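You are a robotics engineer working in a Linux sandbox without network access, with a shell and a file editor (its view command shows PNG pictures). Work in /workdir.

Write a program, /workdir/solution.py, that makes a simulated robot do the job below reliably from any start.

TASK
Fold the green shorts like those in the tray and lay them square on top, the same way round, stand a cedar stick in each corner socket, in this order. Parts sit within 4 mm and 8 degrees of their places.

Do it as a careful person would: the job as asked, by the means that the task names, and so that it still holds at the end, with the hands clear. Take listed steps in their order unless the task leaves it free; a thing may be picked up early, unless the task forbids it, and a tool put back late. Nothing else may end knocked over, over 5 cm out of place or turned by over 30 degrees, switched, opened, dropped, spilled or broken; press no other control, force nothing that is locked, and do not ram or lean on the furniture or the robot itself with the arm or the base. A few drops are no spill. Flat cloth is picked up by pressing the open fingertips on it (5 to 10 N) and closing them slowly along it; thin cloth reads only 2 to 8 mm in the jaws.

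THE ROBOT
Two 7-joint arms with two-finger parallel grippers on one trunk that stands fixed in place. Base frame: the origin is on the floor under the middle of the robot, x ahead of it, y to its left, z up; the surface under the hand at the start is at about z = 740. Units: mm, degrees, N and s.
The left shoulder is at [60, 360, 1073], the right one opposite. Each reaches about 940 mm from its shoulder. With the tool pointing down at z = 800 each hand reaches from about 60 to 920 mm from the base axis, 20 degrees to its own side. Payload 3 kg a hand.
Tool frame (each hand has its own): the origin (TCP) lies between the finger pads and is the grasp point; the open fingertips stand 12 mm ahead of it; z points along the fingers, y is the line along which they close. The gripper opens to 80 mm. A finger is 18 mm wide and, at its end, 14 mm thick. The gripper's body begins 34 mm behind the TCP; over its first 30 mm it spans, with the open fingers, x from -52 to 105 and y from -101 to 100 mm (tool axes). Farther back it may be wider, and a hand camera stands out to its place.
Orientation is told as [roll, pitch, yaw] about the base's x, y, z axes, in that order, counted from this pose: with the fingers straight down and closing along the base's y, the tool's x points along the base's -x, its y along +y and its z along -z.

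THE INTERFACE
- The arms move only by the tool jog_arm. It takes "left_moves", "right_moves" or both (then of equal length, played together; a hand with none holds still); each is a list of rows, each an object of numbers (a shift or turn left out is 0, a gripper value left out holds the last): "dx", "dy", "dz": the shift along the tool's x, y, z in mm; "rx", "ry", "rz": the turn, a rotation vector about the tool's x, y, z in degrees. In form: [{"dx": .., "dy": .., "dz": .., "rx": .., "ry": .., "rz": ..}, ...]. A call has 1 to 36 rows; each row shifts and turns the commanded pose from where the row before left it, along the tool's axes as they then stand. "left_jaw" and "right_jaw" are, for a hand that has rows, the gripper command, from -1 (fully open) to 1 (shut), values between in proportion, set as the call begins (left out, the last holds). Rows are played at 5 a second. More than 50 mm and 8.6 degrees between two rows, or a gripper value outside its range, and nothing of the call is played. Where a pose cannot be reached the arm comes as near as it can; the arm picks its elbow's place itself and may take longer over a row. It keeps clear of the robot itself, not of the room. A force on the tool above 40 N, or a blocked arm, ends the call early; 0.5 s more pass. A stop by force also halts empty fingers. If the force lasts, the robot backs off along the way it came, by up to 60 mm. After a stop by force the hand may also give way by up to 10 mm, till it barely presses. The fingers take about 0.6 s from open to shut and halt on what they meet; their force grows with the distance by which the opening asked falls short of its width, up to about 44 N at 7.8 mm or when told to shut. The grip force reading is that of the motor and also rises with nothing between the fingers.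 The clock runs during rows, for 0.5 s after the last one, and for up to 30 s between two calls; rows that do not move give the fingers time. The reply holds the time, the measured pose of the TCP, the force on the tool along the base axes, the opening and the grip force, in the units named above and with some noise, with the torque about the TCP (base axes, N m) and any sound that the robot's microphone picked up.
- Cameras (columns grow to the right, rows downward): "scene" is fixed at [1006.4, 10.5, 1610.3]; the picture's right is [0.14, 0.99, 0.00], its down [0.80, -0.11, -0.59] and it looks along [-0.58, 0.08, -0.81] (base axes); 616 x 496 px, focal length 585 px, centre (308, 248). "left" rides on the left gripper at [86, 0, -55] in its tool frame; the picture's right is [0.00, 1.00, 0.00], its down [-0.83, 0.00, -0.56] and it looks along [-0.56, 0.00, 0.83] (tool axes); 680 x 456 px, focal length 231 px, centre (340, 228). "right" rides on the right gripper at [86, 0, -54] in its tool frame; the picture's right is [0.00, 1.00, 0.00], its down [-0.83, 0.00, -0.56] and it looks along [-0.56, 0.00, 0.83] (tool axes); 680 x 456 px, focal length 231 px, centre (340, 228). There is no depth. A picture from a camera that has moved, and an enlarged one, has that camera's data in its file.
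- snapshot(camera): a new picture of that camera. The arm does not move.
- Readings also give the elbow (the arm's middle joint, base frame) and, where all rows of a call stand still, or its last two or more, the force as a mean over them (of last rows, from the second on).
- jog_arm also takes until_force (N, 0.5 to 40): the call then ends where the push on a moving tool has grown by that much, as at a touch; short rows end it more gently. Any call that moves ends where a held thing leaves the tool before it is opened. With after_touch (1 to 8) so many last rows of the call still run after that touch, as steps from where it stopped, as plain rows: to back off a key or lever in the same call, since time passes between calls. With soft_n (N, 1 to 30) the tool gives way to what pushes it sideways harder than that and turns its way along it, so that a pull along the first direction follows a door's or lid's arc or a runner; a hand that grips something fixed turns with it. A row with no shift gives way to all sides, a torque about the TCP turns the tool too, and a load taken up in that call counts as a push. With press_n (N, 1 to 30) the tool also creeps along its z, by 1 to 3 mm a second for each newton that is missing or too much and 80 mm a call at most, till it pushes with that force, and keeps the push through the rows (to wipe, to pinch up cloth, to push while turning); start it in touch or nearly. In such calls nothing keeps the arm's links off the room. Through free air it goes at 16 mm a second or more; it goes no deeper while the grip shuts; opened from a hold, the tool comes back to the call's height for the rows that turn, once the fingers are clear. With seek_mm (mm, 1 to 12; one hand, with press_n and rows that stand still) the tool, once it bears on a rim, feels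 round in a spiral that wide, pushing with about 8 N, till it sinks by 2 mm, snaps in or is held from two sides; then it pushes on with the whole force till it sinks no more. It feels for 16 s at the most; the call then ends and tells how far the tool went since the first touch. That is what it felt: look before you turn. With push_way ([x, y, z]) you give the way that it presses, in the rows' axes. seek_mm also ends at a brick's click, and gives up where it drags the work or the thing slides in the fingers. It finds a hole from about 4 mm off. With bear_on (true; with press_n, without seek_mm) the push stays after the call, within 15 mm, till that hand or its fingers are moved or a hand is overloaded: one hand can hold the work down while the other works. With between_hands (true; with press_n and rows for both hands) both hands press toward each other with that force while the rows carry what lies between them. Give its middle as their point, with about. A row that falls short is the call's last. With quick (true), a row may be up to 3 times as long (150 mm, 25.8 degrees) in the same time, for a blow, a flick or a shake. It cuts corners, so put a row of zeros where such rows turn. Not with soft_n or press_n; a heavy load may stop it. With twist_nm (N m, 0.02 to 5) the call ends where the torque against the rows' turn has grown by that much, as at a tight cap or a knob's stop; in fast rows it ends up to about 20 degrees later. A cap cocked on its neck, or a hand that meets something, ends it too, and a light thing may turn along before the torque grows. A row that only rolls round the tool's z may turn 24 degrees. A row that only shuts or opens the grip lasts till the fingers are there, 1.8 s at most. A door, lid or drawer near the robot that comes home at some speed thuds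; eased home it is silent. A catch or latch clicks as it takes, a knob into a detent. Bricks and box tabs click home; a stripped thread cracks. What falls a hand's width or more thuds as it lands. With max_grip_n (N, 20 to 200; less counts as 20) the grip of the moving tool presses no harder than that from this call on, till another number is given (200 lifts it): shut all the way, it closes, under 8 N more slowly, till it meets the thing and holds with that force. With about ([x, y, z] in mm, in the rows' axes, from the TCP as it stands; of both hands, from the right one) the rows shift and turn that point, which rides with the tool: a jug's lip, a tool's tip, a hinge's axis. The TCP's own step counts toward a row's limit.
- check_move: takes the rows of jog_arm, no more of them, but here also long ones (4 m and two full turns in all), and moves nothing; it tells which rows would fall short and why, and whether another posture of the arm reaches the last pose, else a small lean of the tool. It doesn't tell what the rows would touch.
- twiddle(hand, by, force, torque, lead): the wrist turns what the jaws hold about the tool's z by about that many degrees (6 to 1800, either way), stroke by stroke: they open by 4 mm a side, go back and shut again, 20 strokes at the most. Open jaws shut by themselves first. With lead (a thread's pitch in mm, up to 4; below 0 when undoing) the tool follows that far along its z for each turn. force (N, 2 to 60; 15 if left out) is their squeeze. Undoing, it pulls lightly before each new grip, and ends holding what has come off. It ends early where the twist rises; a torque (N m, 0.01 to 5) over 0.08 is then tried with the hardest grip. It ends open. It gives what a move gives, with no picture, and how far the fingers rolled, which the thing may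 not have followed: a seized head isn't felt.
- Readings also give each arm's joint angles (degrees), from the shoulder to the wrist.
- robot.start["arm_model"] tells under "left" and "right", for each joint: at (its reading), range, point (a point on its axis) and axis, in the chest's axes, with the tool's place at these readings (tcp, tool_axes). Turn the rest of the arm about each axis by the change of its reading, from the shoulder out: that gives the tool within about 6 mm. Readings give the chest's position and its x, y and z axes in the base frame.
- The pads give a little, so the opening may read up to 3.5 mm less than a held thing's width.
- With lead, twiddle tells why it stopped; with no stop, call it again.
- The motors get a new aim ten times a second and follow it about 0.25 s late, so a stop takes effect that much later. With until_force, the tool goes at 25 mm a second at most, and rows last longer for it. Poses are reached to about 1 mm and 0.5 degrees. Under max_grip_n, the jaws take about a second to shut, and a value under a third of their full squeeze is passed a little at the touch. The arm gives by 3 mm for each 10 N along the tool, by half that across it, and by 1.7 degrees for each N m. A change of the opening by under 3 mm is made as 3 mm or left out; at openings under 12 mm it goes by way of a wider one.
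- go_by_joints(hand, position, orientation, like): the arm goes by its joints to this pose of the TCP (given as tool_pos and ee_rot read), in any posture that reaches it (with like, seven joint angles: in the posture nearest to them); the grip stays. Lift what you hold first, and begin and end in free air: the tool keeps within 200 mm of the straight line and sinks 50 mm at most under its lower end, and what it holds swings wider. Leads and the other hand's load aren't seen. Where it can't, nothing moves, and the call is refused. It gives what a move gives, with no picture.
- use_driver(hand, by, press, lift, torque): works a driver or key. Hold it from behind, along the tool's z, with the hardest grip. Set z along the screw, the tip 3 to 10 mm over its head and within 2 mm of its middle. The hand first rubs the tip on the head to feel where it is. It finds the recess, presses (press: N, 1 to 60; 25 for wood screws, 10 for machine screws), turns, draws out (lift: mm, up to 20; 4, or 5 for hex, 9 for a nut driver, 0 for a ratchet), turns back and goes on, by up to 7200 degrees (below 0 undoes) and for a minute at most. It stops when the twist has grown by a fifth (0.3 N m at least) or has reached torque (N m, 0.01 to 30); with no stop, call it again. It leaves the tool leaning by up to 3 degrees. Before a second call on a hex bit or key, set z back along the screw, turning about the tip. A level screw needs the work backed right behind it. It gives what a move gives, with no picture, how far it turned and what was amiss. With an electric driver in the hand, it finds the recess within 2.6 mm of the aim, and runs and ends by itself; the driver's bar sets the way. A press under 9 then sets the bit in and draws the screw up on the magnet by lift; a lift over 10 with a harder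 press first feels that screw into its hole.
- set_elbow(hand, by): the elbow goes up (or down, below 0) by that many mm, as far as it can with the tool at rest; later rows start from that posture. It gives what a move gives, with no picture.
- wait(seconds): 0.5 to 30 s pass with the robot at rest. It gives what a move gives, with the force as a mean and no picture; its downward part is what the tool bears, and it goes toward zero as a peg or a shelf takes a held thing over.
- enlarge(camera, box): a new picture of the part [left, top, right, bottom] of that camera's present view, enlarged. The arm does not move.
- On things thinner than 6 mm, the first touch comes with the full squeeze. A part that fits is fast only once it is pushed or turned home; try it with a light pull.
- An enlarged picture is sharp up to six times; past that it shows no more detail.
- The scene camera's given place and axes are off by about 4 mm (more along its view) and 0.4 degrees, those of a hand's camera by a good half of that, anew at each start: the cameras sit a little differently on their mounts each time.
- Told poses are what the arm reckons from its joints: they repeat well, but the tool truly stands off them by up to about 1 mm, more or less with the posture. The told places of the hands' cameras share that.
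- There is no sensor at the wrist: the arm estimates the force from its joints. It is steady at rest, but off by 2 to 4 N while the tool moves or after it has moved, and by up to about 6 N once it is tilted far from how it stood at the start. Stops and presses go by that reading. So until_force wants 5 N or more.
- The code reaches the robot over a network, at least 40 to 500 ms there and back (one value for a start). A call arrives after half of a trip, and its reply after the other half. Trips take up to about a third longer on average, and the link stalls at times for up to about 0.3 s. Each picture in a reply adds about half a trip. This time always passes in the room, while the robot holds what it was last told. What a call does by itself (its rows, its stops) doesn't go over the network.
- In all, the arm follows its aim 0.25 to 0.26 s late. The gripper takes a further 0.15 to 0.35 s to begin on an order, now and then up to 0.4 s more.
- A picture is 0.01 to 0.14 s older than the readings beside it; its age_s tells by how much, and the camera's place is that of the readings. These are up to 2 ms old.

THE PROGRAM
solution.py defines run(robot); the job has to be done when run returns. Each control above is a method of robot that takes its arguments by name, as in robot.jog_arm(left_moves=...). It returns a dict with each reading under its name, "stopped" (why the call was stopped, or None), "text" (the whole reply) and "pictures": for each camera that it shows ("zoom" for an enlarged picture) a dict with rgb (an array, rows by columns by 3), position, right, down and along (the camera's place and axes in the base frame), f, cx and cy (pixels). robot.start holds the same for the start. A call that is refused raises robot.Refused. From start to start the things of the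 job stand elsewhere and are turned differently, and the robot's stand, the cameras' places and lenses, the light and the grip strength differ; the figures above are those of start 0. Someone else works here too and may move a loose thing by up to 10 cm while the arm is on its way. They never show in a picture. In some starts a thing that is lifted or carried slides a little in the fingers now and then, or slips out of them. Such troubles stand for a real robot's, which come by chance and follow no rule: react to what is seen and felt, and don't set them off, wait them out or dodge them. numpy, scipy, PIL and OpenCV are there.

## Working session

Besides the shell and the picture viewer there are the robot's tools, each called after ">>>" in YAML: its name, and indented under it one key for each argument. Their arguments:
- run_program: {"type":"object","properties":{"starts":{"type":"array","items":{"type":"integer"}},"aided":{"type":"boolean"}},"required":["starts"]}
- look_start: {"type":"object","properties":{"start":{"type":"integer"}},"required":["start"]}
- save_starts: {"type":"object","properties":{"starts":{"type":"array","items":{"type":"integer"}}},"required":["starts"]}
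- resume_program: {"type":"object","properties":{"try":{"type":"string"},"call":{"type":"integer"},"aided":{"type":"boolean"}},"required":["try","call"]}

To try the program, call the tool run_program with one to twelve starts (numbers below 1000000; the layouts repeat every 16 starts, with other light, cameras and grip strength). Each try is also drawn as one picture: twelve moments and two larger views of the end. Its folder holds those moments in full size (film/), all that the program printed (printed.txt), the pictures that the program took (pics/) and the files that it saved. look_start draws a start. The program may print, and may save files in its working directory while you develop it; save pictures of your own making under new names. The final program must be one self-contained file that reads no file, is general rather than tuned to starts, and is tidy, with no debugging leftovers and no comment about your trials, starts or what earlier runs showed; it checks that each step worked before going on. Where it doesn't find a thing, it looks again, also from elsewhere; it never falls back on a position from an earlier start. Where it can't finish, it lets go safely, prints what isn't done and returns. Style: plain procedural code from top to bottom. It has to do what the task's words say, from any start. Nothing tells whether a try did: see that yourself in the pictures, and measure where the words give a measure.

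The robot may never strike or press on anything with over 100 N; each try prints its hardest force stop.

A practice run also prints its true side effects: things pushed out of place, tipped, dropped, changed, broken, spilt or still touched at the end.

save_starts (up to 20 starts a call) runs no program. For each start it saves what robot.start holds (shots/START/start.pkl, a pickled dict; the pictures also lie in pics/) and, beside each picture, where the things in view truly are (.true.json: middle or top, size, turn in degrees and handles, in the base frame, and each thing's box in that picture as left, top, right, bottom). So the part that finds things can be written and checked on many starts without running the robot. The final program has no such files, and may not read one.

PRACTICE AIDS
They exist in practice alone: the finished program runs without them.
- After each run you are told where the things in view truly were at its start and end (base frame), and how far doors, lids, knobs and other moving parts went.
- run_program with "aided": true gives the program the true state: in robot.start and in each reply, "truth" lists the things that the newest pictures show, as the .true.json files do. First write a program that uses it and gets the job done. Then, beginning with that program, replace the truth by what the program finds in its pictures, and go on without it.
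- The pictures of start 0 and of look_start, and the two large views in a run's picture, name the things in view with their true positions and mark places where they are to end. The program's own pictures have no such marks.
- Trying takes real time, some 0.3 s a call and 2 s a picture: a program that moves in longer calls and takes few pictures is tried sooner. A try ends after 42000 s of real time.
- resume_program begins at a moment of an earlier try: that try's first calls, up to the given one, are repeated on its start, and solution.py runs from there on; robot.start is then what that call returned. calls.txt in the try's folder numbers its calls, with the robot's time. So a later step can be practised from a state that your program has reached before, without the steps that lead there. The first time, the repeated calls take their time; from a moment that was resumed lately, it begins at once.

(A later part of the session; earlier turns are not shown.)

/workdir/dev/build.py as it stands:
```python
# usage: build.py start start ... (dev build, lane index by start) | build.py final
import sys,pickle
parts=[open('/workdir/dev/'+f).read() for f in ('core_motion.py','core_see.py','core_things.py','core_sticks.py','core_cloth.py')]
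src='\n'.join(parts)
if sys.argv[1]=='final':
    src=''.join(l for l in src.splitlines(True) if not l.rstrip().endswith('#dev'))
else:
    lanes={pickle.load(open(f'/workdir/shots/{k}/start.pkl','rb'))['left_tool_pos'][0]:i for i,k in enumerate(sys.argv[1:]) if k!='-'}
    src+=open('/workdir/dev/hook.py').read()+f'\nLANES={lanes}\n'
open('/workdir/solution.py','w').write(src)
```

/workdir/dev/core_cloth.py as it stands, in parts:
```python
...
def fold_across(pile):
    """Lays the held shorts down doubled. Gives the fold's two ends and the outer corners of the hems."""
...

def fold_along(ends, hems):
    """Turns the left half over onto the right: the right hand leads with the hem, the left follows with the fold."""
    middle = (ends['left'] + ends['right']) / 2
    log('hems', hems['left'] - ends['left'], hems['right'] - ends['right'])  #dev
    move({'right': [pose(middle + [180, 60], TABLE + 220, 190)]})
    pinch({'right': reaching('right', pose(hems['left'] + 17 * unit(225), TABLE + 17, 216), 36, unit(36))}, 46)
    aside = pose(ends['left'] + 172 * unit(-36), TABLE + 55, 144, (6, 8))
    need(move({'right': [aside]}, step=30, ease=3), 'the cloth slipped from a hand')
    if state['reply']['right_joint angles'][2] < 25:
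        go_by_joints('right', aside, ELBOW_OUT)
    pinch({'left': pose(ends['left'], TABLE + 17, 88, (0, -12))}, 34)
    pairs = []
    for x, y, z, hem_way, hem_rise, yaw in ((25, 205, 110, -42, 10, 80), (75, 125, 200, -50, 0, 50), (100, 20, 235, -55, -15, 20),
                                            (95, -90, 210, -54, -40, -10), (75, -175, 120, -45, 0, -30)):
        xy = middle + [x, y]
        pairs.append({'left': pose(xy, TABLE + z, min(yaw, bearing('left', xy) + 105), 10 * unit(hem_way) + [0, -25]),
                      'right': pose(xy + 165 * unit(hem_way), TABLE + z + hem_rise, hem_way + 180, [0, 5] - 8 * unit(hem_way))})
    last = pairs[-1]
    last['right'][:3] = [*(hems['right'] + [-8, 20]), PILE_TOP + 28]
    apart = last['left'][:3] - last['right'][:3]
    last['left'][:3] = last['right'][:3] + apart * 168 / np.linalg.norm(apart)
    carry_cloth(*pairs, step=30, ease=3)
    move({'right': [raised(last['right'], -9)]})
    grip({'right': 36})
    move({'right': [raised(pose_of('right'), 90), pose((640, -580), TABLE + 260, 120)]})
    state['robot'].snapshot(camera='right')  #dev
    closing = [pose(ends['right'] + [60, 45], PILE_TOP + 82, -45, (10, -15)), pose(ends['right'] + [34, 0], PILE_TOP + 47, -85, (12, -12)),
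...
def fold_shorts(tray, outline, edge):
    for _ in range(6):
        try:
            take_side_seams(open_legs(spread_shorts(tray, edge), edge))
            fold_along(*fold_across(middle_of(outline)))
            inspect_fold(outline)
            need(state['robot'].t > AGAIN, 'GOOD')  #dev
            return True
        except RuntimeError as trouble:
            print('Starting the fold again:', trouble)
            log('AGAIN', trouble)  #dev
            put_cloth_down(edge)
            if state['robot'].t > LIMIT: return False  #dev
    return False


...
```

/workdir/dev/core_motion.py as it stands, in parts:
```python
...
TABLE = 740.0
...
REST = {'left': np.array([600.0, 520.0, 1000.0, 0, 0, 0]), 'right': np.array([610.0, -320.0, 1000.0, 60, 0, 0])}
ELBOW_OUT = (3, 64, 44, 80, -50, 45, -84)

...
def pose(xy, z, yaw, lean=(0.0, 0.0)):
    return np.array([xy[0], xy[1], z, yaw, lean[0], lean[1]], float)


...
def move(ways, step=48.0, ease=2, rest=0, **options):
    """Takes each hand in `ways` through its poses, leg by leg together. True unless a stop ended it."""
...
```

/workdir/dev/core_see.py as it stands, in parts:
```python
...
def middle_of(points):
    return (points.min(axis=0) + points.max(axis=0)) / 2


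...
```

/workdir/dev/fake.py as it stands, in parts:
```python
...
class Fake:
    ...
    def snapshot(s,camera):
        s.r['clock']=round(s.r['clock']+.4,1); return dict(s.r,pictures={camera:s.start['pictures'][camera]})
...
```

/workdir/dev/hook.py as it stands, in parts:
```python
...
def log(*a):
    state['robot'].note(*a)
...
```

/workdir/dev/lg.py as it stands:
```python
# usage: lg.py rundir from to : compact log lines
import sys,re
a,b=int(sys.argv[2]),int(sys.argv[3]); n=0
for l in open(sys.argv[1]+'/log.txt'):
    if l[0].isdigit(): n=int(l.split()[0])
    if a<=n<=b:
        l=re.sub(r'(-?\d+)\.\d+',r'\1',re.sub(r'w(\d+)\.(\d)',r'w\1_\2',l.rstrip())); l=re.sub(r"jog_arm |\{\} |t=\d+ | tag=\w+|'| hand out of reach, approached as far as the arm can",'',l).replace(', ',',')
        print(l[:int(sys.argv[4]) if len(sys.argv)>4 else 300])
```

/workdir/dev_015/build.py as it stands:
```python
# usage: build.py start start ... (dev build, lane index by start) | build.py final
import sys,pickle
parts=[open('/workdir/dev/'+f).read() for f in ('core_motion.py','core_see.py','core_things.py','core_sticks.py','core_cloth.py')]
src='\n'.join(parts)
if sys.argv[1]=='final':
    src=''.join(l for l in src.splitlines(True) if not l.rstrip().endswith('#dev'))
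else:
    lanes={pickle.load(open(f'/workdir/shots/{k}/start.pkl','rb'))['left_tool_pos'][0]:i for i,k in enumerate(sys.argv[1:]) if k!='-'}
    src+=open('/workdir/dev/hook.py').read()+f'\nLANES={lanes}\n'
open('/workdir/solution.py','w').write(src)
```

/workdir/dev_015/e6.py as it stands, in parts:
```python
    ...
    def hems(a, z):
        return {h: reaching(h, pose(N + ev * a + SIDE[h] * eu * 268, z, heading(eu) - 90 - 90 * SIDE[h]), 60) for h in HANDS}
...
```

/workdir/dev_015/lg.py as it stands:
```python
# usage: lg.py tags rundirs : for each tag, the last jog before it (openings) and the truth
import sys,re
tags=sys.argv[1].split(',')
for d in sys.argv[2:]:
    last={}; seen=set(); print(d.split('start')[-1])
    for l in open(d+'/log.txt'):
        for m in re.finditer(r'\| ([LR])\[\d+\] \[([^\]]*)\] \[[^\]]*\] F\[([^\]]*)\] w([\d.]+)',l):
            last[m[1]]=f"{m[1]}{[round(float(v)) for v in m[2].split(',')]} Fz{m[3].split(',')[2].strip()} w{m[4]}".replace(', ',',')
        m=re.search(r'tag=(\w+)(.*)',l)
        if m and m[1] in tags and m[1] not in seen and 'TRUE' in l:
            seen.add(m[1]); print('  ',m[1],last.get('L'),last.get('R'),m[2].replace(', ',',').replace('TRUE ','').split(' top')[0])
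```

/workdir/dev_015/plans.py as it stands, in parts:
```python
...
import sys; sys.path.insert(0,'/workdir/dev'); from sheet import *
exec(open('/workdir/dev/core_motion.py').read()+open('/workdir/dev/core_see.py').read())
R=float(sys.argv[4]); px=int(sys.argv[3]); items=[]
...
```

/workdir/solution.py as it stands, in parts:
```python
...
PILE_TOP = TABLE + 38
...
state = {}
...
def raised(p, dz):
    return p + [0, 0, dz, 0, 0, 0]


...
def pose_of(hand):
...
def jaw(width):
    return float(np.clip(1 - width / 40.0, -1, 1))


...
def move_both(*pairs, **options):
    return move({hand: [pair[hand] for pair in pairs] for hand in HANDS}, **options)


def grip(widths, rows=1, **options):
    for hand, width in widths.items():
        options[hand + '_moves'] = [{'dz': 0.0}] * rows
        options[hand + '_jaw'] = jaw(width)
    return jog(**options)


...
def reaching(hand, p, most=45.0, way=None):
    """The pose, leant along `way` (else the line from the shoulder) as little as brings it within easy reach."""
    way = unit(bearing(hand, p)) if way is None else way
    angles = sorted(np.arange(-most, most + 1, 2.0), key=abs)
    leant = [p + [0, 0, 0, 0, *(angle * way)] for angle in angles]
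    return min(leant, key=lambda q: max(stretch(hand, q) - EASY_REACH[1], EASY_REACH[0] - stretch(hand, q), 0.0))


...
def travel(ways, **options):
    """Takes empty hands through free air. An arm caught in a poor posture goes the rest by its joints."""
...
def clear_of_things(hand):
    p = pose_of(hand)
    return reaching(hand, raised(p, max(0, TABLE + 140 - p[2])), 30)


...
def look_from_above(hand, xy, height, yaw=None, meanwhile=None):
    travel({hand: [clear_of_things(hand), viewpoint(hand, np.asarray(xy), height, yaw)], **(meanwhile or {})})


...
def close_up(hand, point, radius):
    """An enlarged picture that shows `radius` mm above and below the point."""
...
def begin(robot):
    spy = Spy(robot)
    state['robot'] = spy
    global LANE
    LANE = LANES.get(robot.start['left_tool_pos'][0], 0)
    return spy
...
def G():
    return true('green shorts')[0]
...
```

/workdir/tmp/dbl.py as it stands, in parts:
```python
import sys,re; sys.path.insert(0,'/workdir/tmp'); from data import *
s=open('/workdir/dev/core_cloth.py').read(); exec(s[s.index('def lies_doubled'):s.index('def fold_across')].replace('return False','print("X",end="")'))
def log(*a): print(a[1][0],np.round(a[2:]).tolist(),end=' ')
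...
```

View /workdir/tmp/a.png

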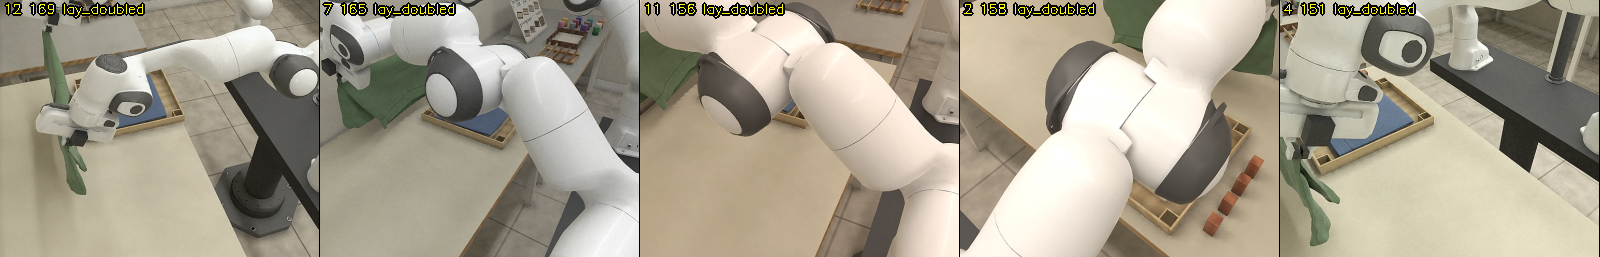

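```bash
cd /workdir && python - <<'E'
s=open('dev/core_cloth.py').read()
s=s.replace('''def fold_along(ends, hems):
    """Turns the left half over onto the right: the right hand leads with the hem, the left follows with the fold."""
    middle = (ends['left'] + ends['right']) / 2
    log('hems', hems['left'] - ends['left'], hems['right'] - ends['right'])  #dev
    move({'right': [pose(middle + [180, 60], TABLE + 220, 190)]})
''','''def take_left_half(ends, hems):
    """The right hand takes the left leg's hem and draws it aside; the left hand takes the fold's left end."""
    log('hems', ends['left'], ends['right'], hems['left'], hems['right'])  #dev
    move({'right': [pose(ends['left'] + [180, -200], TABLE + 220, 190)]})
''')
s=s.replace('''(0, -12))}, 34)
    pairs = []
    for x, y, z, hem_way, hem_rise, yaw in ((25, 205, 110, -42, 10, 80), (75, 125, 200, -50, 0, 50), (100, 20, 235, -55, -15, 20),
                                            (95, -90, 210, -54, -40, -10), (75, -175, 120, -45, 0, -30)):
''','''(0, -12))}, 34)


def fold_along(ends, hems):
    """Turns the left half over onto the right: the right hand leads with the hem, the left follows with the fold."""
    middle = (ends['left'] + ends['right']) / 2
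    pairs = []
    for x, y, z, hem_way, hem_rise, yaw in TURNING:
''')
s=s.replace("""            fold_along(*fold_across(middle_of(outline)))
""","""            ends, hems = fold_across(middle_of(outline))
            take_left_half(ends, hems)
            fold_along(ends, hems)
""")
open('dev/core_cloth.py','w').write(s)
s=open('dev/core_motion.py').read()
s=s.replace("ELBOW_OUT =","TURNING = ((70, 220, 90, -45, 10, 80), (160, 130, 160, -58, 10, 50), (190, 10, 185, -68, 0, 20), (150, -85, 175, -68, -35, -10),\n           (75, -175, 120, -45, 0, -30))\nELBOW_OUT =")
open('dev/core_motion.py','w').write(s)
E
python dev/lg.py runs/016_start12 170 170; python dev/lg.py runs/016_start12 184 184
python dev/build.py 9 10 11 15 4 0 2 3 6 12 8 7; python tmp/f10.py 12 | grep -A4 fold_alo | cut -c1-200 | tail -5
```

```text
170 <lay_doubled> | L[19] [519,201,769] [-10,-0,87] F[-1,-3,-1] w3_3 q[38,27,-12,141,29,2,86] | R[19] [520,-323,799] [-10,0,89] F[0,1,2] w2_4 q[-8,19,6,147,-33,3,-58]
184 <pinch_fold_along> | L[4] [518,191,758] [-0,12,87] F[0,-0,1] w34_5 q[20,27,1,136,44,15,67]
 .fold_alon .inspect_fStarting the fold again: the shorts do not lie smooth
 .put_cloth .find_tray .fill_sock .socket_st .find_tray .fill_sock .socket_st .find_tray .fill_sock .socket_st .find_tray .fill_sock .socket_st .find_tray   BYJOINTS right [ 681. -228. 1132.] [-130.  
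 .slide_tra .find_trayfolded False empty 0
 .run489.6
```

```bash
cd /workdir && cat > dev/res1.py <<'E'

def run(robot):
    state.update(robot=robot, reply=robot.start, yaw={'left': 88.0, 'right': 144.0})
    spy = begin(robot)
    ends = {'left': np.array([518.5, 191.5]), 'right': np.array([520.5, -323.5])}
    hems = {'left': ends['left'] + [191.5, 50], 'right': ends['right'] + [185, -50]}
    o = np.array([520, -47, 740])
    def tell(t):
        g = G(); print(t, *[','.join(str(int(v)) for v in np.array(c) - o) for c in g['own_corners'] + [g['neck']]], g['top_z'])
    def stepwise(*pairs, **k):
        for i, pair in enumerate(pairs):
            move_both(pair, **k); spy.snapshot(camera='scene'); tell(i)
    if STEPWISE: globals()['carry_cloth'] = stepwise
    fold_along(ends, hems)
    pile = np.array([651, -230.])
    look_from_above('right', pile, 460)
    spy.start = dict(robot.start, pictures=spy.snapshot(camera='right')['pictures'])
    close_up('right', [*pile, PILE_TOP + 12], 230); tell('end')
STEPWISE = True
E
python dev/build.py 12 && cat dev/res1.py >> solution.py
```

```text
(no output)
```

>>> resume_program:
  try: "016_start12"
  call: 187
  aided: true

```text
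start 12: the program ran to its end; ended at 490 s after 21 calls; force stops 0; side effects: wk store was pushed out of place; picture: runs/017_start12/film.png
truly, at the start (base frame, mm): green shorts middle [681.0, 309.0, 765.0], its own corners (two of the hem, then the upper outer ends) [[699.0, 230.0, 741.0], [724.0, 369.0, 741.0], [692.0, 346.0, 773.0], [699.0, 306.0, 750.0]], the middle of its top edge [732.0, 407.0, 751.0], 25% lying open; cedar stick middle [536.0, -179.0, 771.0], turned -34.0 degrees; cedar stick middle [495.0, -247.0, 771.0], turned 117.0 degrees; cedar stick middle [534.0, -57.0, 771.0], turned 56.0 degrees; cedar stick middle [490.0, 107.0, 771.0], turned 56.0 degrees; folded blue shorts middle [786.0, -98.0, 770.0], turned -89.0 degrees; folded beige shorts middle [770.0, -109.0, 754.0], turned -91.0 degrees; storage tray middle [785.0, -100.0, 758.0], turned -90.0 degrees
truly, at the end (base frame, mm): green shorts middle [638.0, -208.0, 790.0], its own corners (two of the hem, then the upper outer ends) [[700.0, -383.0, 789.0], [701.0, -375.0, 799.0], [778.0, -258.0, 808.0], [778.0, -232.0, 788.0]], the middle of its top edge [779.0, -73.0, 795.0], 30% lying open; cedar stick middle [665.0, -458.0, 771.0], turned 0.0 degrees; cedar stick middle [734.0, -458.0, 771.0], turned 180.0 degrees; cedar stick middle [595.0, -456.0, 771.0], turned 180.0 degrees; cedar stick middle [526.0, -458.0, 771.0], turned 90.0 degrees; folded blue shorts middle [653.0, -234.0, 770.0], turned -90.0 degrees; folded beige shorts middle [637.0, -245.0, 754.0], turned -91.0 degrees; storage tray middle [651.0, -236.0, 758.0], turned -90.0 degrees
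0 183,-323,56 195,75,85 236,182,8 257,-183,56 257,0,31 857.0
1 183,-323,56 254,-39,155 237,181,8 257,-183,56 257,0,31 927.0
2 183,-323,56 255,-173,170 245,167,24 257,-183,56 258,-2,31 943.0
3 183,-323,56 217,-268,126 300,32,19 257,-183,56 258,-3,30 915.0
4 175,-332,51 186,-315,51 291,-82,50 257,-183,56 258,-4,30 867.0
end 180,-336,49 181,-328,59 258,-211,68 258,-185,48 259,-26,55 823.0
```

```bash
cd /workdir; python dev/sheet.py tmp/a.png 4 440 '*:0,*:1,*:2,*:3,*:4,*:5,*:6,*:8' runs/017_start12; python dev/lg.py runs/017_start12 1 21 230 | grep -v snapshot | head -14
```

```text
1 <stepwise> | L[6] [589,154,830] [-14,30,76] F[0,0,-1] w2_7 q[5,25,14,127,65,24,37] | R[6] [705,36,839] [-3,-11,135] F[-0,-0,-0] w3_6 q[7,59,32,69,-18,57,-98]
3 <stepwise> | L[7] [679,63,898] [-26,21,45] F[0,1,-3] w2_7 q[11,31,12,106,44,33,35] | R[7] [766,-76,909] [-2,-12,122] F[-1,1,-1] w3_6 q[0,54,31,66,-14,64,-96]
5 <stepwise> | L[7] [710,-55,925] [-33,7,17] F[1,0,-0] w2_4 q[17,42,14,86,32,37,23] | R[7] [770,-208,925] [-2,-12,112] F[-2,1,-1] w3_6 q[-13,45,30,80,-9,60,-97]
7 <stepwise> | L[6] [669,-151,914] [-33,-9,-7] F[1,1,-2] w2_4 q[23,46,18,82,23,31,5] | R[6] [731,-303,880] [-2,-12,112] F[-1,1,-0] w3_6 q[-23,40,30,95,-8,51,-105]
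9 <stepwise> | L[7] [590,-236,862] [-25,-21,-25] F[1,1,-1] w2_4 q[33,51,17,84,15,19,-1] | R[7] [696,-353,806] [-3,-11,135] F[-3,-0,1] w3_6 q[-29,44,31,101,-15,46,-128]
11 <fold_along> | R[2] [698,-353,800] [-3,-11,135] F[-5,0,6] w3_6 q[-29,45,30,100,-16,46,-128]
12 <fold_along> {right_jaw: 0} | R[1] [698,-353,801] [-3,-11,135] F[-0,-0,-0] w35_4 q[-29,45,30,100,-16,46,-128]
13 <fold_along> | R[9] [640,-580,995] [0,-0,120] F[-0,-0,-0] w35_4 q[-46,18,28,107,-10,56,-134]
15 <fold_along> | L[12] [532,-323,804] [12,-12,-91] F[0,1,0] w2_7 q[52,66,5,57,-12,39,-27]
17 <fold_along> {left_jaw: 0} | L[1] [532,-323,803] [12,-12,-91] F[-0,1,-0] w35_7 q[52,66,5,57,-12,39,-27]
18 <fold_along> | L[22] [603,519,1002] [0,0,-0] F[-0,-0,-0] w35_7 q[1,7,-18,119,3,53,-18]
19 <run> | R[16] [696,-220,1118] [-0,19,11] F[-1,0,-0] w35_4 q[0,37,21,57,-11,107,6]
21 enlarge <run> {camera: right} TRUE H[[700,-383,789],[701,-375,799]] W[[778,-258,808],[778,-232,788]] N[779,-73,795] top823 open0
```

View /workdir/tmp/a.png

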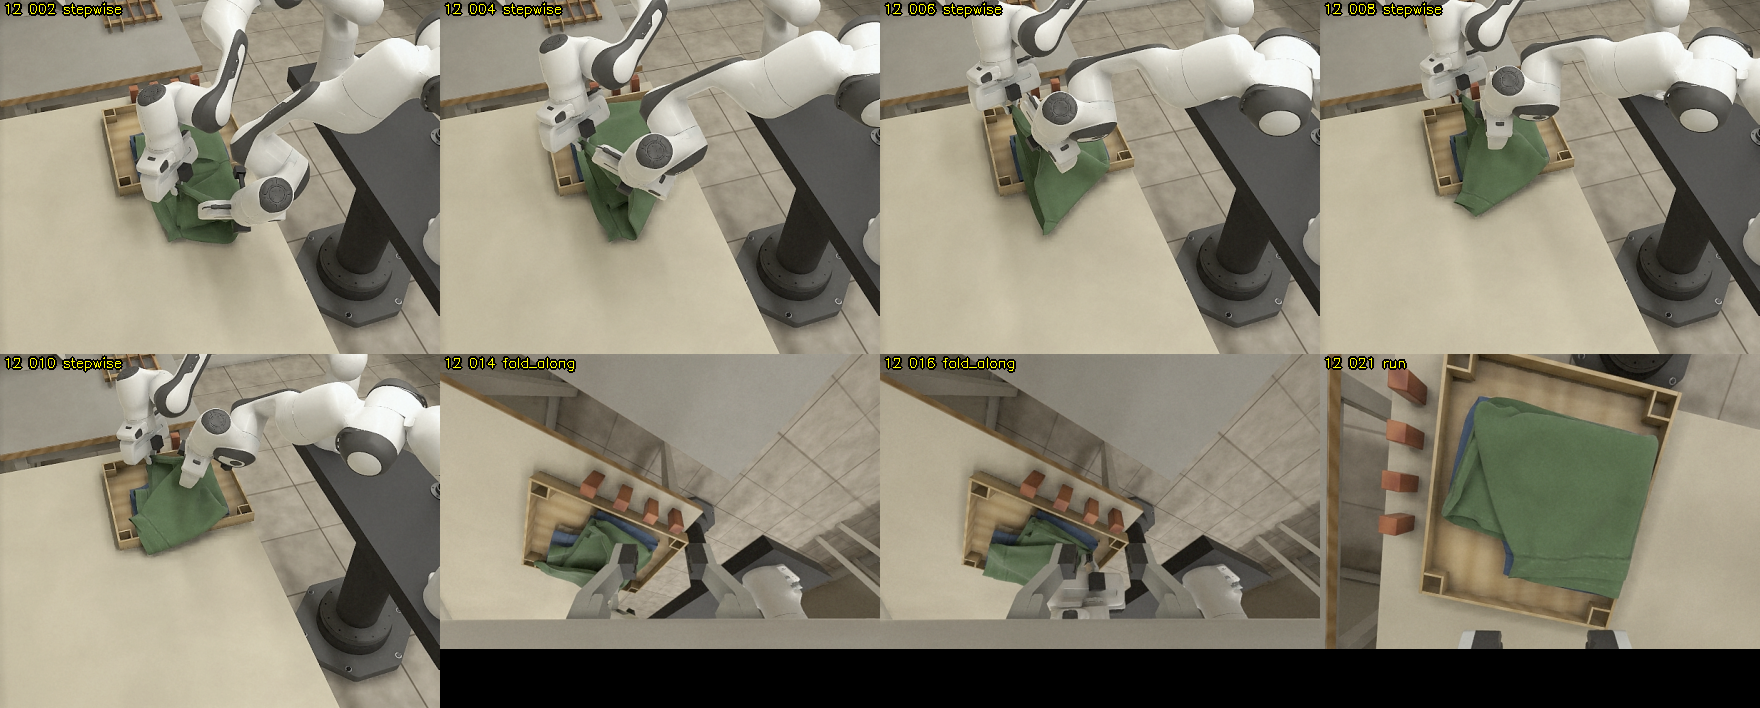

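```bash
cd /workdir && grep -h "tag=inspect" runs/01[56]_*/log.txt | grep -o "top[0-9.]*" | tr '\n' ' '; echo; for s in 0 15 2 8; do grep -o "top[0-9]*" runs/016_start$s/log.txt | tail -1; done | tr '\n' ' '
python - <<'E'
s=open('dev/res1.py').read()
s=s.replace("tell('end')\nSTEPWISE = True","""tell('end')
    def sides():
        travel({'right': [clear_of_things('right'), pose(pile + [170, -10], 930, 190, (6, 0))]}); close_up('right', [*(pile + [90, 60]), 790], 120)
        travel({'right': [pose(pile + [-150, 10], 900, 0, (-4, 0))]}); close_up('right', [*(pile + [-90, 20]), 790], 130)
    sides()
    for x, y in ((105, 125), (50, 125), (-20, 125), (-100, 125)):
        p = reaching('right', pose(pile + [x, y], PILE_TOP + 34, 90), 10)
        move({'right': [raised(p, 50), p]}, right_jaw=jaw(20), step=30); grip({'right': 20}, rows=3, press_n=6); z = pose_of('right')[2] - 12
        move({'right': [raised(p, 60)]}); spy.snapshot(camera='scene'); tell((x, y, round(z)))
    sides()
STEPWISE = False""")
open('dev/res1.py','w').write(s)
E
python dev/build.py 12 && cat dev/res1.py >> solution.py
```

```text
top823.0 top821.0 top827.0 top831.0 top823.0 top818.0 top829.0 top828.0 top821.0 top816.0 top832.0 top826.0 top826.0 top829.0 top831.0 top831.0 top818.0 top824.0 top820.0 top833.0 top829.0 top833.0 top829.0 top820.0 
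top826 top818 top820 top820 
```

>>> resume_program:
  try: "016_start12"
  call: 187
  aided: true

```text
start 12: the program ran to its end; ended at 524 s after 36 calls; force stops 0; side effects: wk store was pushed out of place; picture: runs/018_start12/film.png
truly, at the start (base frame, mm): green shorts middle [681.0, 309.0, 765.0], its own corners (two of the hem, then the upper outer ends) [[699.0, 230.0, 741.0], [724.0, 369.0, 741.0], [692.0, 346.0, 773.0], [699.0, 306.0, 750.0]], the middle of its top edge [732.0, 407.0, 751.0], 25% lying open; cedar stick middle [536.0, -179.0, 771.0], turned -34.0 degrees; cedar stick middle [495.0, -247.0, 771.0], turned 117.0 degrees; cedar stick middle [534.0, -57.0, 771.0], turned 56.0 degrees; cedar stick middle [490.0, 107.0, 771.0], turned 56.0 degrees; folded blue shorts middle [786.0, -98.0, 770.0], turned -89.0 degrees; folded beige shorts middle [770.0, -109.0, 754.0], turned -91.0 degrees; storage tray middle [785.0, -100.0, 758.0], turned -90.0 degrees
truly, at the end (base frame, mm): green shorts middle [638.0, -207.0, 790.0], its own corners (two of the hem, then the upper outer ends) [[700.0, -382.0, 790.0], [694.0, -381.0, 796.0], [779.0, -254.0, 808.0], [778.0, -233.0, 788.0]], the middle of its top edge [779.0, -69.0, 789.0], 30% lying open; cedar stick middle [665.0, -458.0, 771.0], turned 0.0 degrees; cedar stick middle [734.0, -458.0, 771.0], turned 180.0 degrees; cedar stick middle [595.0, -456.0, 771.0], turned 180.0 degrees; cedar stick middle [526.0, -458.0, 771.0], turned 90.0 degrees; folded blue shorts middle [653.0, -234.0, 770.0], turned -90.0 degrees; folded beige shorts middle [637.0, -245.0, 754.0], turned -91.0 degrees; storage tray middle [651.0, -236.0, 758.0], turned -90.0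 degrees
end 180,-335,50 174,-334,57 259,-208,67 258,-186,48 259,-23,52 821.0
(105, 125, 792) 180,-335,50 174,-334,57 259,-208,67 258,-186,48 259,-23,50 821.0
(50, 125, 794) 180,-335,50 174,-334,57 259,-208,67 258,-186,48 259,-23,50 821.0
(-20, 125, 794) 180,-335,50 174,-334,56 259,-208,68 258,-186,48 259,-22,50 821.0
(-100, 125, 798) 180,-335,50 174,-334,56 259,-207,68 258,-186,48 259,-22,49 814.0
```

```bash
cd /workdir && wc -l dev/*.py && cat dev/build.py && cat dev/core_motion.py
```

```text
   115 dev/base.py
    10 dev/build.py
   358 dev/core_cloth.py
   268 dev/core_motion.py
    58 dev/core_see.py
   277 dev/core_sticks.py
   138 dev/core_things.py
    14 dev/e1.py
   142 dev/e10.py
   164 dev/e11.py
    19 dev/e2.py
    42 dev/e3.py
    76 dev/e4.py
    91 dev/e5.py
   121 dev/e6.py
    91 dev/e7.py
    16 dev/e8.py
   108 dev/e9.py
    45 dev/fake.py
     9 dev/ft.py
    68 dev/hook.py
    48 dev/kin.py
     8 dev/lg.py
    12 dev/mont.py
   223 dev/old_motion.py
    20 dev/packs.py
    16 dev/plans.py
     8 dev/qs.py
    28 dev/res1.py
    28 dev/sheet.py
    18 dev/story.py
  2639 total
# usage: build.py start start ... (dev build, lane index by start) | build.py final
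import sys,pickle
parts=[open('/workdir/dev/'+f).read() for f in ('core_motion.py','core_see.py','core_things.py','core_sticks.py','core_cloth.py')]
src='\n'.join(parts)
if sys.argv[1]=='final':
    src=''.join(l for l in src.splitlines(True) if not l.rstrip().endswith('#dev'))
else:
    lanes={pickle.load(open(f'/workdir/shots/{k}/start.pkl','rb'))['left_tool_pos'][0]:i for i,k in enumerate(sys.argv[1:]) if k!='-'}
    src+=open('/workdir/dev/hook.py').read()+f'\nLANES={lanes}\n'
open('/workdir/solution.py','w').write(src)
import numpy as np
import cv2
from scipy import ndimage
from scipy.optimize import least_squares, minimize
from scipy.spatial import KDTree
from scipy.spatial.transform import Rotation

HANDS = ('left', 'right')
SIDE = {'left': 1.0, 'right': -1.0}
SHOULDER = {'left': np.array([60.0, 360.0, 1073.0]), 'right': np.array([60.0, -360.0, 1073.0])}
TOOL_DOWN = np.diag([-1.0, 1.0, -1.0])
CAMERA_AT = np.array([85.5, 0.0, -54.5])
CAMERA_AXES = np.array([[0.0, 1.0, 0.0], [-0.8269, 0.0, -0.5624], [-0.5624, 0.0, 0.8269]]).T
HAND_EDGE = np.array([[-52.0, y, -34.0] for y in range(-100, 101, 20)])
COLOUR_BLUR = 2.5
CELL = 2.0
TABLE = 740.0
EASY_REACH = (285.0, 695.0)

RIM = TABLE + 36
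PILE_TOP = TABLE + 38
TRAY_HALF = np.array([200.0, 175.0])
WALL = 6.0
SOCKETS = np.array([[178.5, 153.5], [178.5, -153.5], [-178.5, 153.5], [-178.5, -153.5]])
SOCKET_HALF = np.array([15.5, 15.5])
STICK = np.array([28.0, 28.0, 62.0])
STICK_CORNERS = (np.indices((2, 2, 2)).reshape(3, -1).T - 0.5) * STICK
SEATED_TOP = TABLE + 67
STICK_HOLD = 51.0
LOW_LIFT = 12.0
PROBES = 2.6 * np.array([[0, 0], [1, 0], [-1, 0], [0, 1], [0, -1], [1, 1], [1, -1], [-1, -1], [-1, 1]])

WORK_PLACE = np.array([650.0, -235.0, 0.0])
CLOTH_LINE = 285.0
LEG_LENGTH = 200.0
LOOKOUTS = np.array([[530.0, -110.0], [480.0, 120.0], [600.0, -380.0]])
REST = {'left': np.array([600.0, 520.0, 1000.0, 0, 0, 0]), 'right': np.array([610.0, -320.0, 1000.0, 60, 0, 0])}
TURNING = ((70, 220, 90, -45, 10, 80), (160, 130, 160, -58, 10, 50), (190, 10, 185, -68, 0, 20), (150, -85, 175, -68, -35, -10),
           (75, -175, 120, -45, 0, -30))
ELBOW_OUT = (3, 64, 44, 80, -50, 45, -84)

state = {}


# ---------------------------------------------------------------- motion
# A pose is (x, y, z, yaw, lean_x, lean_y): the tool points down, is turned by
# yaw, and its fingers are then leant toward (lean_x, lean_y), all in degrees.

def need(condition, trouble):
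    if not condition:
        raise RuntimeError(trouble)


def unit(degrees):
    return np.array([np.cos(np.radians(degrees)), np.sin(np.radians(degrees))])


def heading(vector):
    return np.degrees(np.arctan2(vector[1], vector[0]))


def wrap(angle, period=360.0):
    return (angle + period / 2) % period - period / 2


def pose(xy, z, yaw, lean=(0.0, 0.0)):
    return np.array([xy[0], xy[1], z, yaw, lean[0], lean[1]], float)


def tilted(point, yaw, tilt):
    """A pose leant about the jaws' closing line, so that the hand's camera rises."""
    return pose(point, point[2], yaw, -tilt * unit(yaw))


def raised(p, dz):
    return p + [0, 0, dz, 0, 0, 0]


def tool_axes(p):
    lean = Rotation.from_rotvec([p[5], -p[4], 0.0], degrees=True)
    return (lean * Rotation.from_euler('z', p[3], degrees=True)).as_matrix() @ TOOL_DOWN


def pose_of(hand):
    reply = state['reply']
    turn = Rotation.from_euler('xyz', reply[hand + '_ee_rot'], degrees=True)
    fingers = turn.apply([0.0, 0.0, -1.0])
    lean = np.degrees(np.arccos(np.clip(-fingers[2], -1, 1))) * unit(heading(fingers))
    upright = Rotation.from_rotvec([-lean[1], lean[0], 0.0], degrees=True) * turn
    yaw = heading(upright.apply([1.0, 0.0, 0.0]))
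    last = state['yaw'][hand]
    return np.array([*reply[hand + '_tool_pos'], last + wrap(yaw - last), *lean])


def opening(hand):
    return state['reply'][hand + '_grip_width']


def jaw(width):
    return float(np.clip(1 - width / 40.0, -1, 1))


def jog(**arguments):
    state['reply'] = state['robot'].jog_arm(**arguments)
    return state['reply']


def step_between(a, b):
    axes = tool_axes(a)
    return axes.T @ (b[:3] - a[:3]), Rotation.from_matrix(axes.T @ tool_axes(b)).as_rotvec(degrees=True)


def move(ways, step=48.0, ease=2, rest=0, **options):
    """Takes each hand in `ways` through its poses, leg by leg together. True unless a stop ended it."""
    most = max(len(poses) for poses in ways.values())
    ways = {hand: np.array([pose_of(hand), *poses, *[poses[-1]] * (most - len(poses))]) for hand, poses in ways.items()}
    cost = 1e-6
    for way in ways.values():
        legs = np.diff(way, axis=0)
        turn = np.hypot(legs[:, 3], np.linalg.norm(legs[:, 4:], axis=1))
        cost = np.maximum(cost, np.maximum(np.linalg.norm(legs[:, :3], axis=1) / step, turn / 8.0))
    marks = np.r_[0.0, np.cumsum(cost)]
    count = int(np.ceil(marks[-1]))
    while True:
        speed = np.convolve(np.ones(count), np.ones(ease))
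        along = np.r_[0.0, np.cumsum(speed) / speed.sum(), np.ones(rest)] * marks[-1]
        paths = {hand: np.column_stack([np.interp(along, marks, column) for column in way.T]) for hand, way in ways.items()}
        steps = {hand: [step_between(a, b) for a, b in zip(path, path[1:])] for hand, path in paths.items()}
        if all(np.linalg.norm(turn) < 8.5 for rows in steps.values() for _, turn in rows):
            break
        count += 1
    for first in range(0, len(along) - 1, 36):
        moves = {hand + '_moves': [dict(zip(('dx', 'dy', 'dz', 'rx', 'ry', 'rz'), map(float, [*shift, *turn])))
                                   for shift, turn in rows[first:first + 36]] for hand, rows in steps.items()}
        reply = jog(**moves, **options)
        for hand, path in paths.items():
            state['yaw'][hand] = path[min(first + 36, len(path) - 1), 3]
        if reply['stopped']:
            return False
    return True


def move_both(*pairs, **options):
    return move({hand: [pair[hand] for pair in pairs] for hand in HANDS}, **options)


def grip(widths, rows=1, **options):
    for hand, width in widths.items():
        options[hand + '_moves'] = [{'dz': 0.0}] * rows
        options[hand + '_jaw'] = jaw(width)
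    return jog(**options)


def stretch(hand, p):
    """How far the wrist is from the shoulder in this pose."""
    fingers = tool_axes(p)[:, 2]
    out = p[:3] - 207 * fingers - SHOULDER[hand]
    return np.hypot(out @ fingers, np.linalg.norm(np.cross(out, fingers)) - 88)


def bearing(hand, xy):
    return heading(np.asarray(xy[:2]) - SHOULDER[hand][:2])


def strain(hand, p):
    """By how much the pose lies outside the arm's easy reach or the wrist's range."""
    turn = SIDE[hand] * (bearing(hand, p) - p[3])
    return max(stretch(hand, p) - EASY_REACH[1], EASY_REACH[0] - stretch(hand, p), 3 * (turn - 190), -3 * (105 + turn), 0.0)


def reaching(hand, p, most=45.0, way=None):
    """The pose, leant along `way` (else the line from the shoulder) as little as brings it within easy reach."""
    way = unit(bearing(hand, p)) if way is None else way
    angles = sorted(np.arange(-most, most + 1, 2.0), key=abs)
    leant = [p + [0, 0, 0, 0, *(angle * way)] for angle in angles]
    return min(leant, key=lambda q: max(stretch(hand, q) - EASY_REACH[1], EASY_REACH[0] - stretch(hand, q), 0.0))


def arrived(hand, p):
    shift, turn = step_between(pose_of(hand), p)
    return np.linalg.norm(shift) < 12 and np.linalg.norm(turn) < 6


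def go_by_joints(hand, goal, like):
    orientation = Rotation.from_matrix(tool_axes(goal) @ TOOL_DOWN).as_euler('xyz', degrees=True)
    try:
        state['reply'] = state['robot'].go_by_joints(hand=hand, position=goal[:3].tolist(), orientation=orientation.tolist(),
                                                     like=[float(angle) for angle in like])
    except state['robot'].Refused:
        return
    state['yaw'][hand] = goal[3]


def travel(ways, **options):
    """Takes empty hands through free air. An arm caught in a poor posture goes the rest by its joints."""
    if not move(ways, ease=3, **options):
        return False
    for hand, poses in ways.items():
        goal, joints = poses[-1], state['reply'][hand + '_joint angles']
        if not arrived(hand, goal) or max(abs(joints[0]), abs(joints[2])) > 105:
            way = SIDE[hand] * bearing(hand, goal)
            go_by_joints(hand, goal, [-way, 15, 0, 120, 0, 50, SIDE[hand] * goal[3] - way])
    return all(arrived(hand, poses[-1]) for hand, poses in ways.items())


def clear_of_things(hand):
    p = pose_of(hand)
    return reaching(hand, raised(p, max(0, TABLE + 140 - p[2])), 30)


def to_rest(hand):
    return {hand: [clear_of_things(hand), REST[hand]]}


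def viewpoint(hand, xy, height, yaw=None):
    """A pose from which the hand's camera looks down at the place, as steeply as the arm's reach allows."""
    way = unit(bearing(hand, xy))
    yaw = heading(way) if yaw is None else yaw
    for slant in range(0, 62, 2):
        p = pose(xy - height * np.tan(np.radians(slant)) * way, TABLE + height, yaw, slant * way - 22 * unit(yaw))
        p[:3] -= tool_axes(p) @ CAMERA_AT
        if stretch(hand, p) < EASY_REACH[1]:
            break
    return p


def look_from_above(hand, xy, height, yaw=None, meanwhile=None):
    travel({hand: [clear_of_things(hand), viewpoint(hand, np.asarray(xy), height, yaw)], **(meanwhile or {})})


# ---------------------------------------------------------------- pictures

def project(picture, points):
    offset = np.asarray(points, float) - picture['position']
    depth = offset @ picture['along']
    return np.stack([picture['cx'] + picture['f'] * (offset @ picture['right']) / depth,
                     picture['cy'] + picture['f'] * (offset @ picture['down']) / depth], axis=-1)


def rays(picture, pixels):
    pixels = np.asarray(pixels, float)
    return (picture['along'] + (pixels[..., :1] - picture['cx']) / picture['f'] * picture['right']
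            + (pixels[..., 1:] - picture['cy']) / picture['f'] * picture['down'])


def on_level(picture, pixels, z):
    ray = rays(picture, pixels)
    return picture['position'] + ray * (z - picture['position'][2]) / ray[..., 2:]


def view(hand, xy, height, meanwhile=None):
    look_from_above(hand, xy, height, meanwhile=meanwhile)
    return state['robot'].snapshot(camera=hand)['pictures'][hand]


def close_up(hand, point, radius):
    """An enlarged picture that shows `radius` mm above and below the point."""
    p = pose_of(hand)
    axes = tool_axes(p)
    x, y, depth = (axes @ CAMERA_AXES).T @ (np.asarray(point, float) - p[:3] - axes @ CAMERA_AT)
    wide = state['robot'].start['pictures'][hand]
    height, width = wide['rgb'].shape[:2]
    half = np.clip(wide['f'] * radius / depth, height / 12, height / 2 - 1)
    column = np.clip(wide['cx'] + wide['f'] * x / depth, half, width - half)
    row = np.clip(wide['cy'] + wide['f'] * y / depth, half, height - half)
    box = [int(column - half), int(row - half), int(column + half), int(row + half)]
    return state['robot'].enlarge(camera=hand, box=box)['pictures']['zoom']
```

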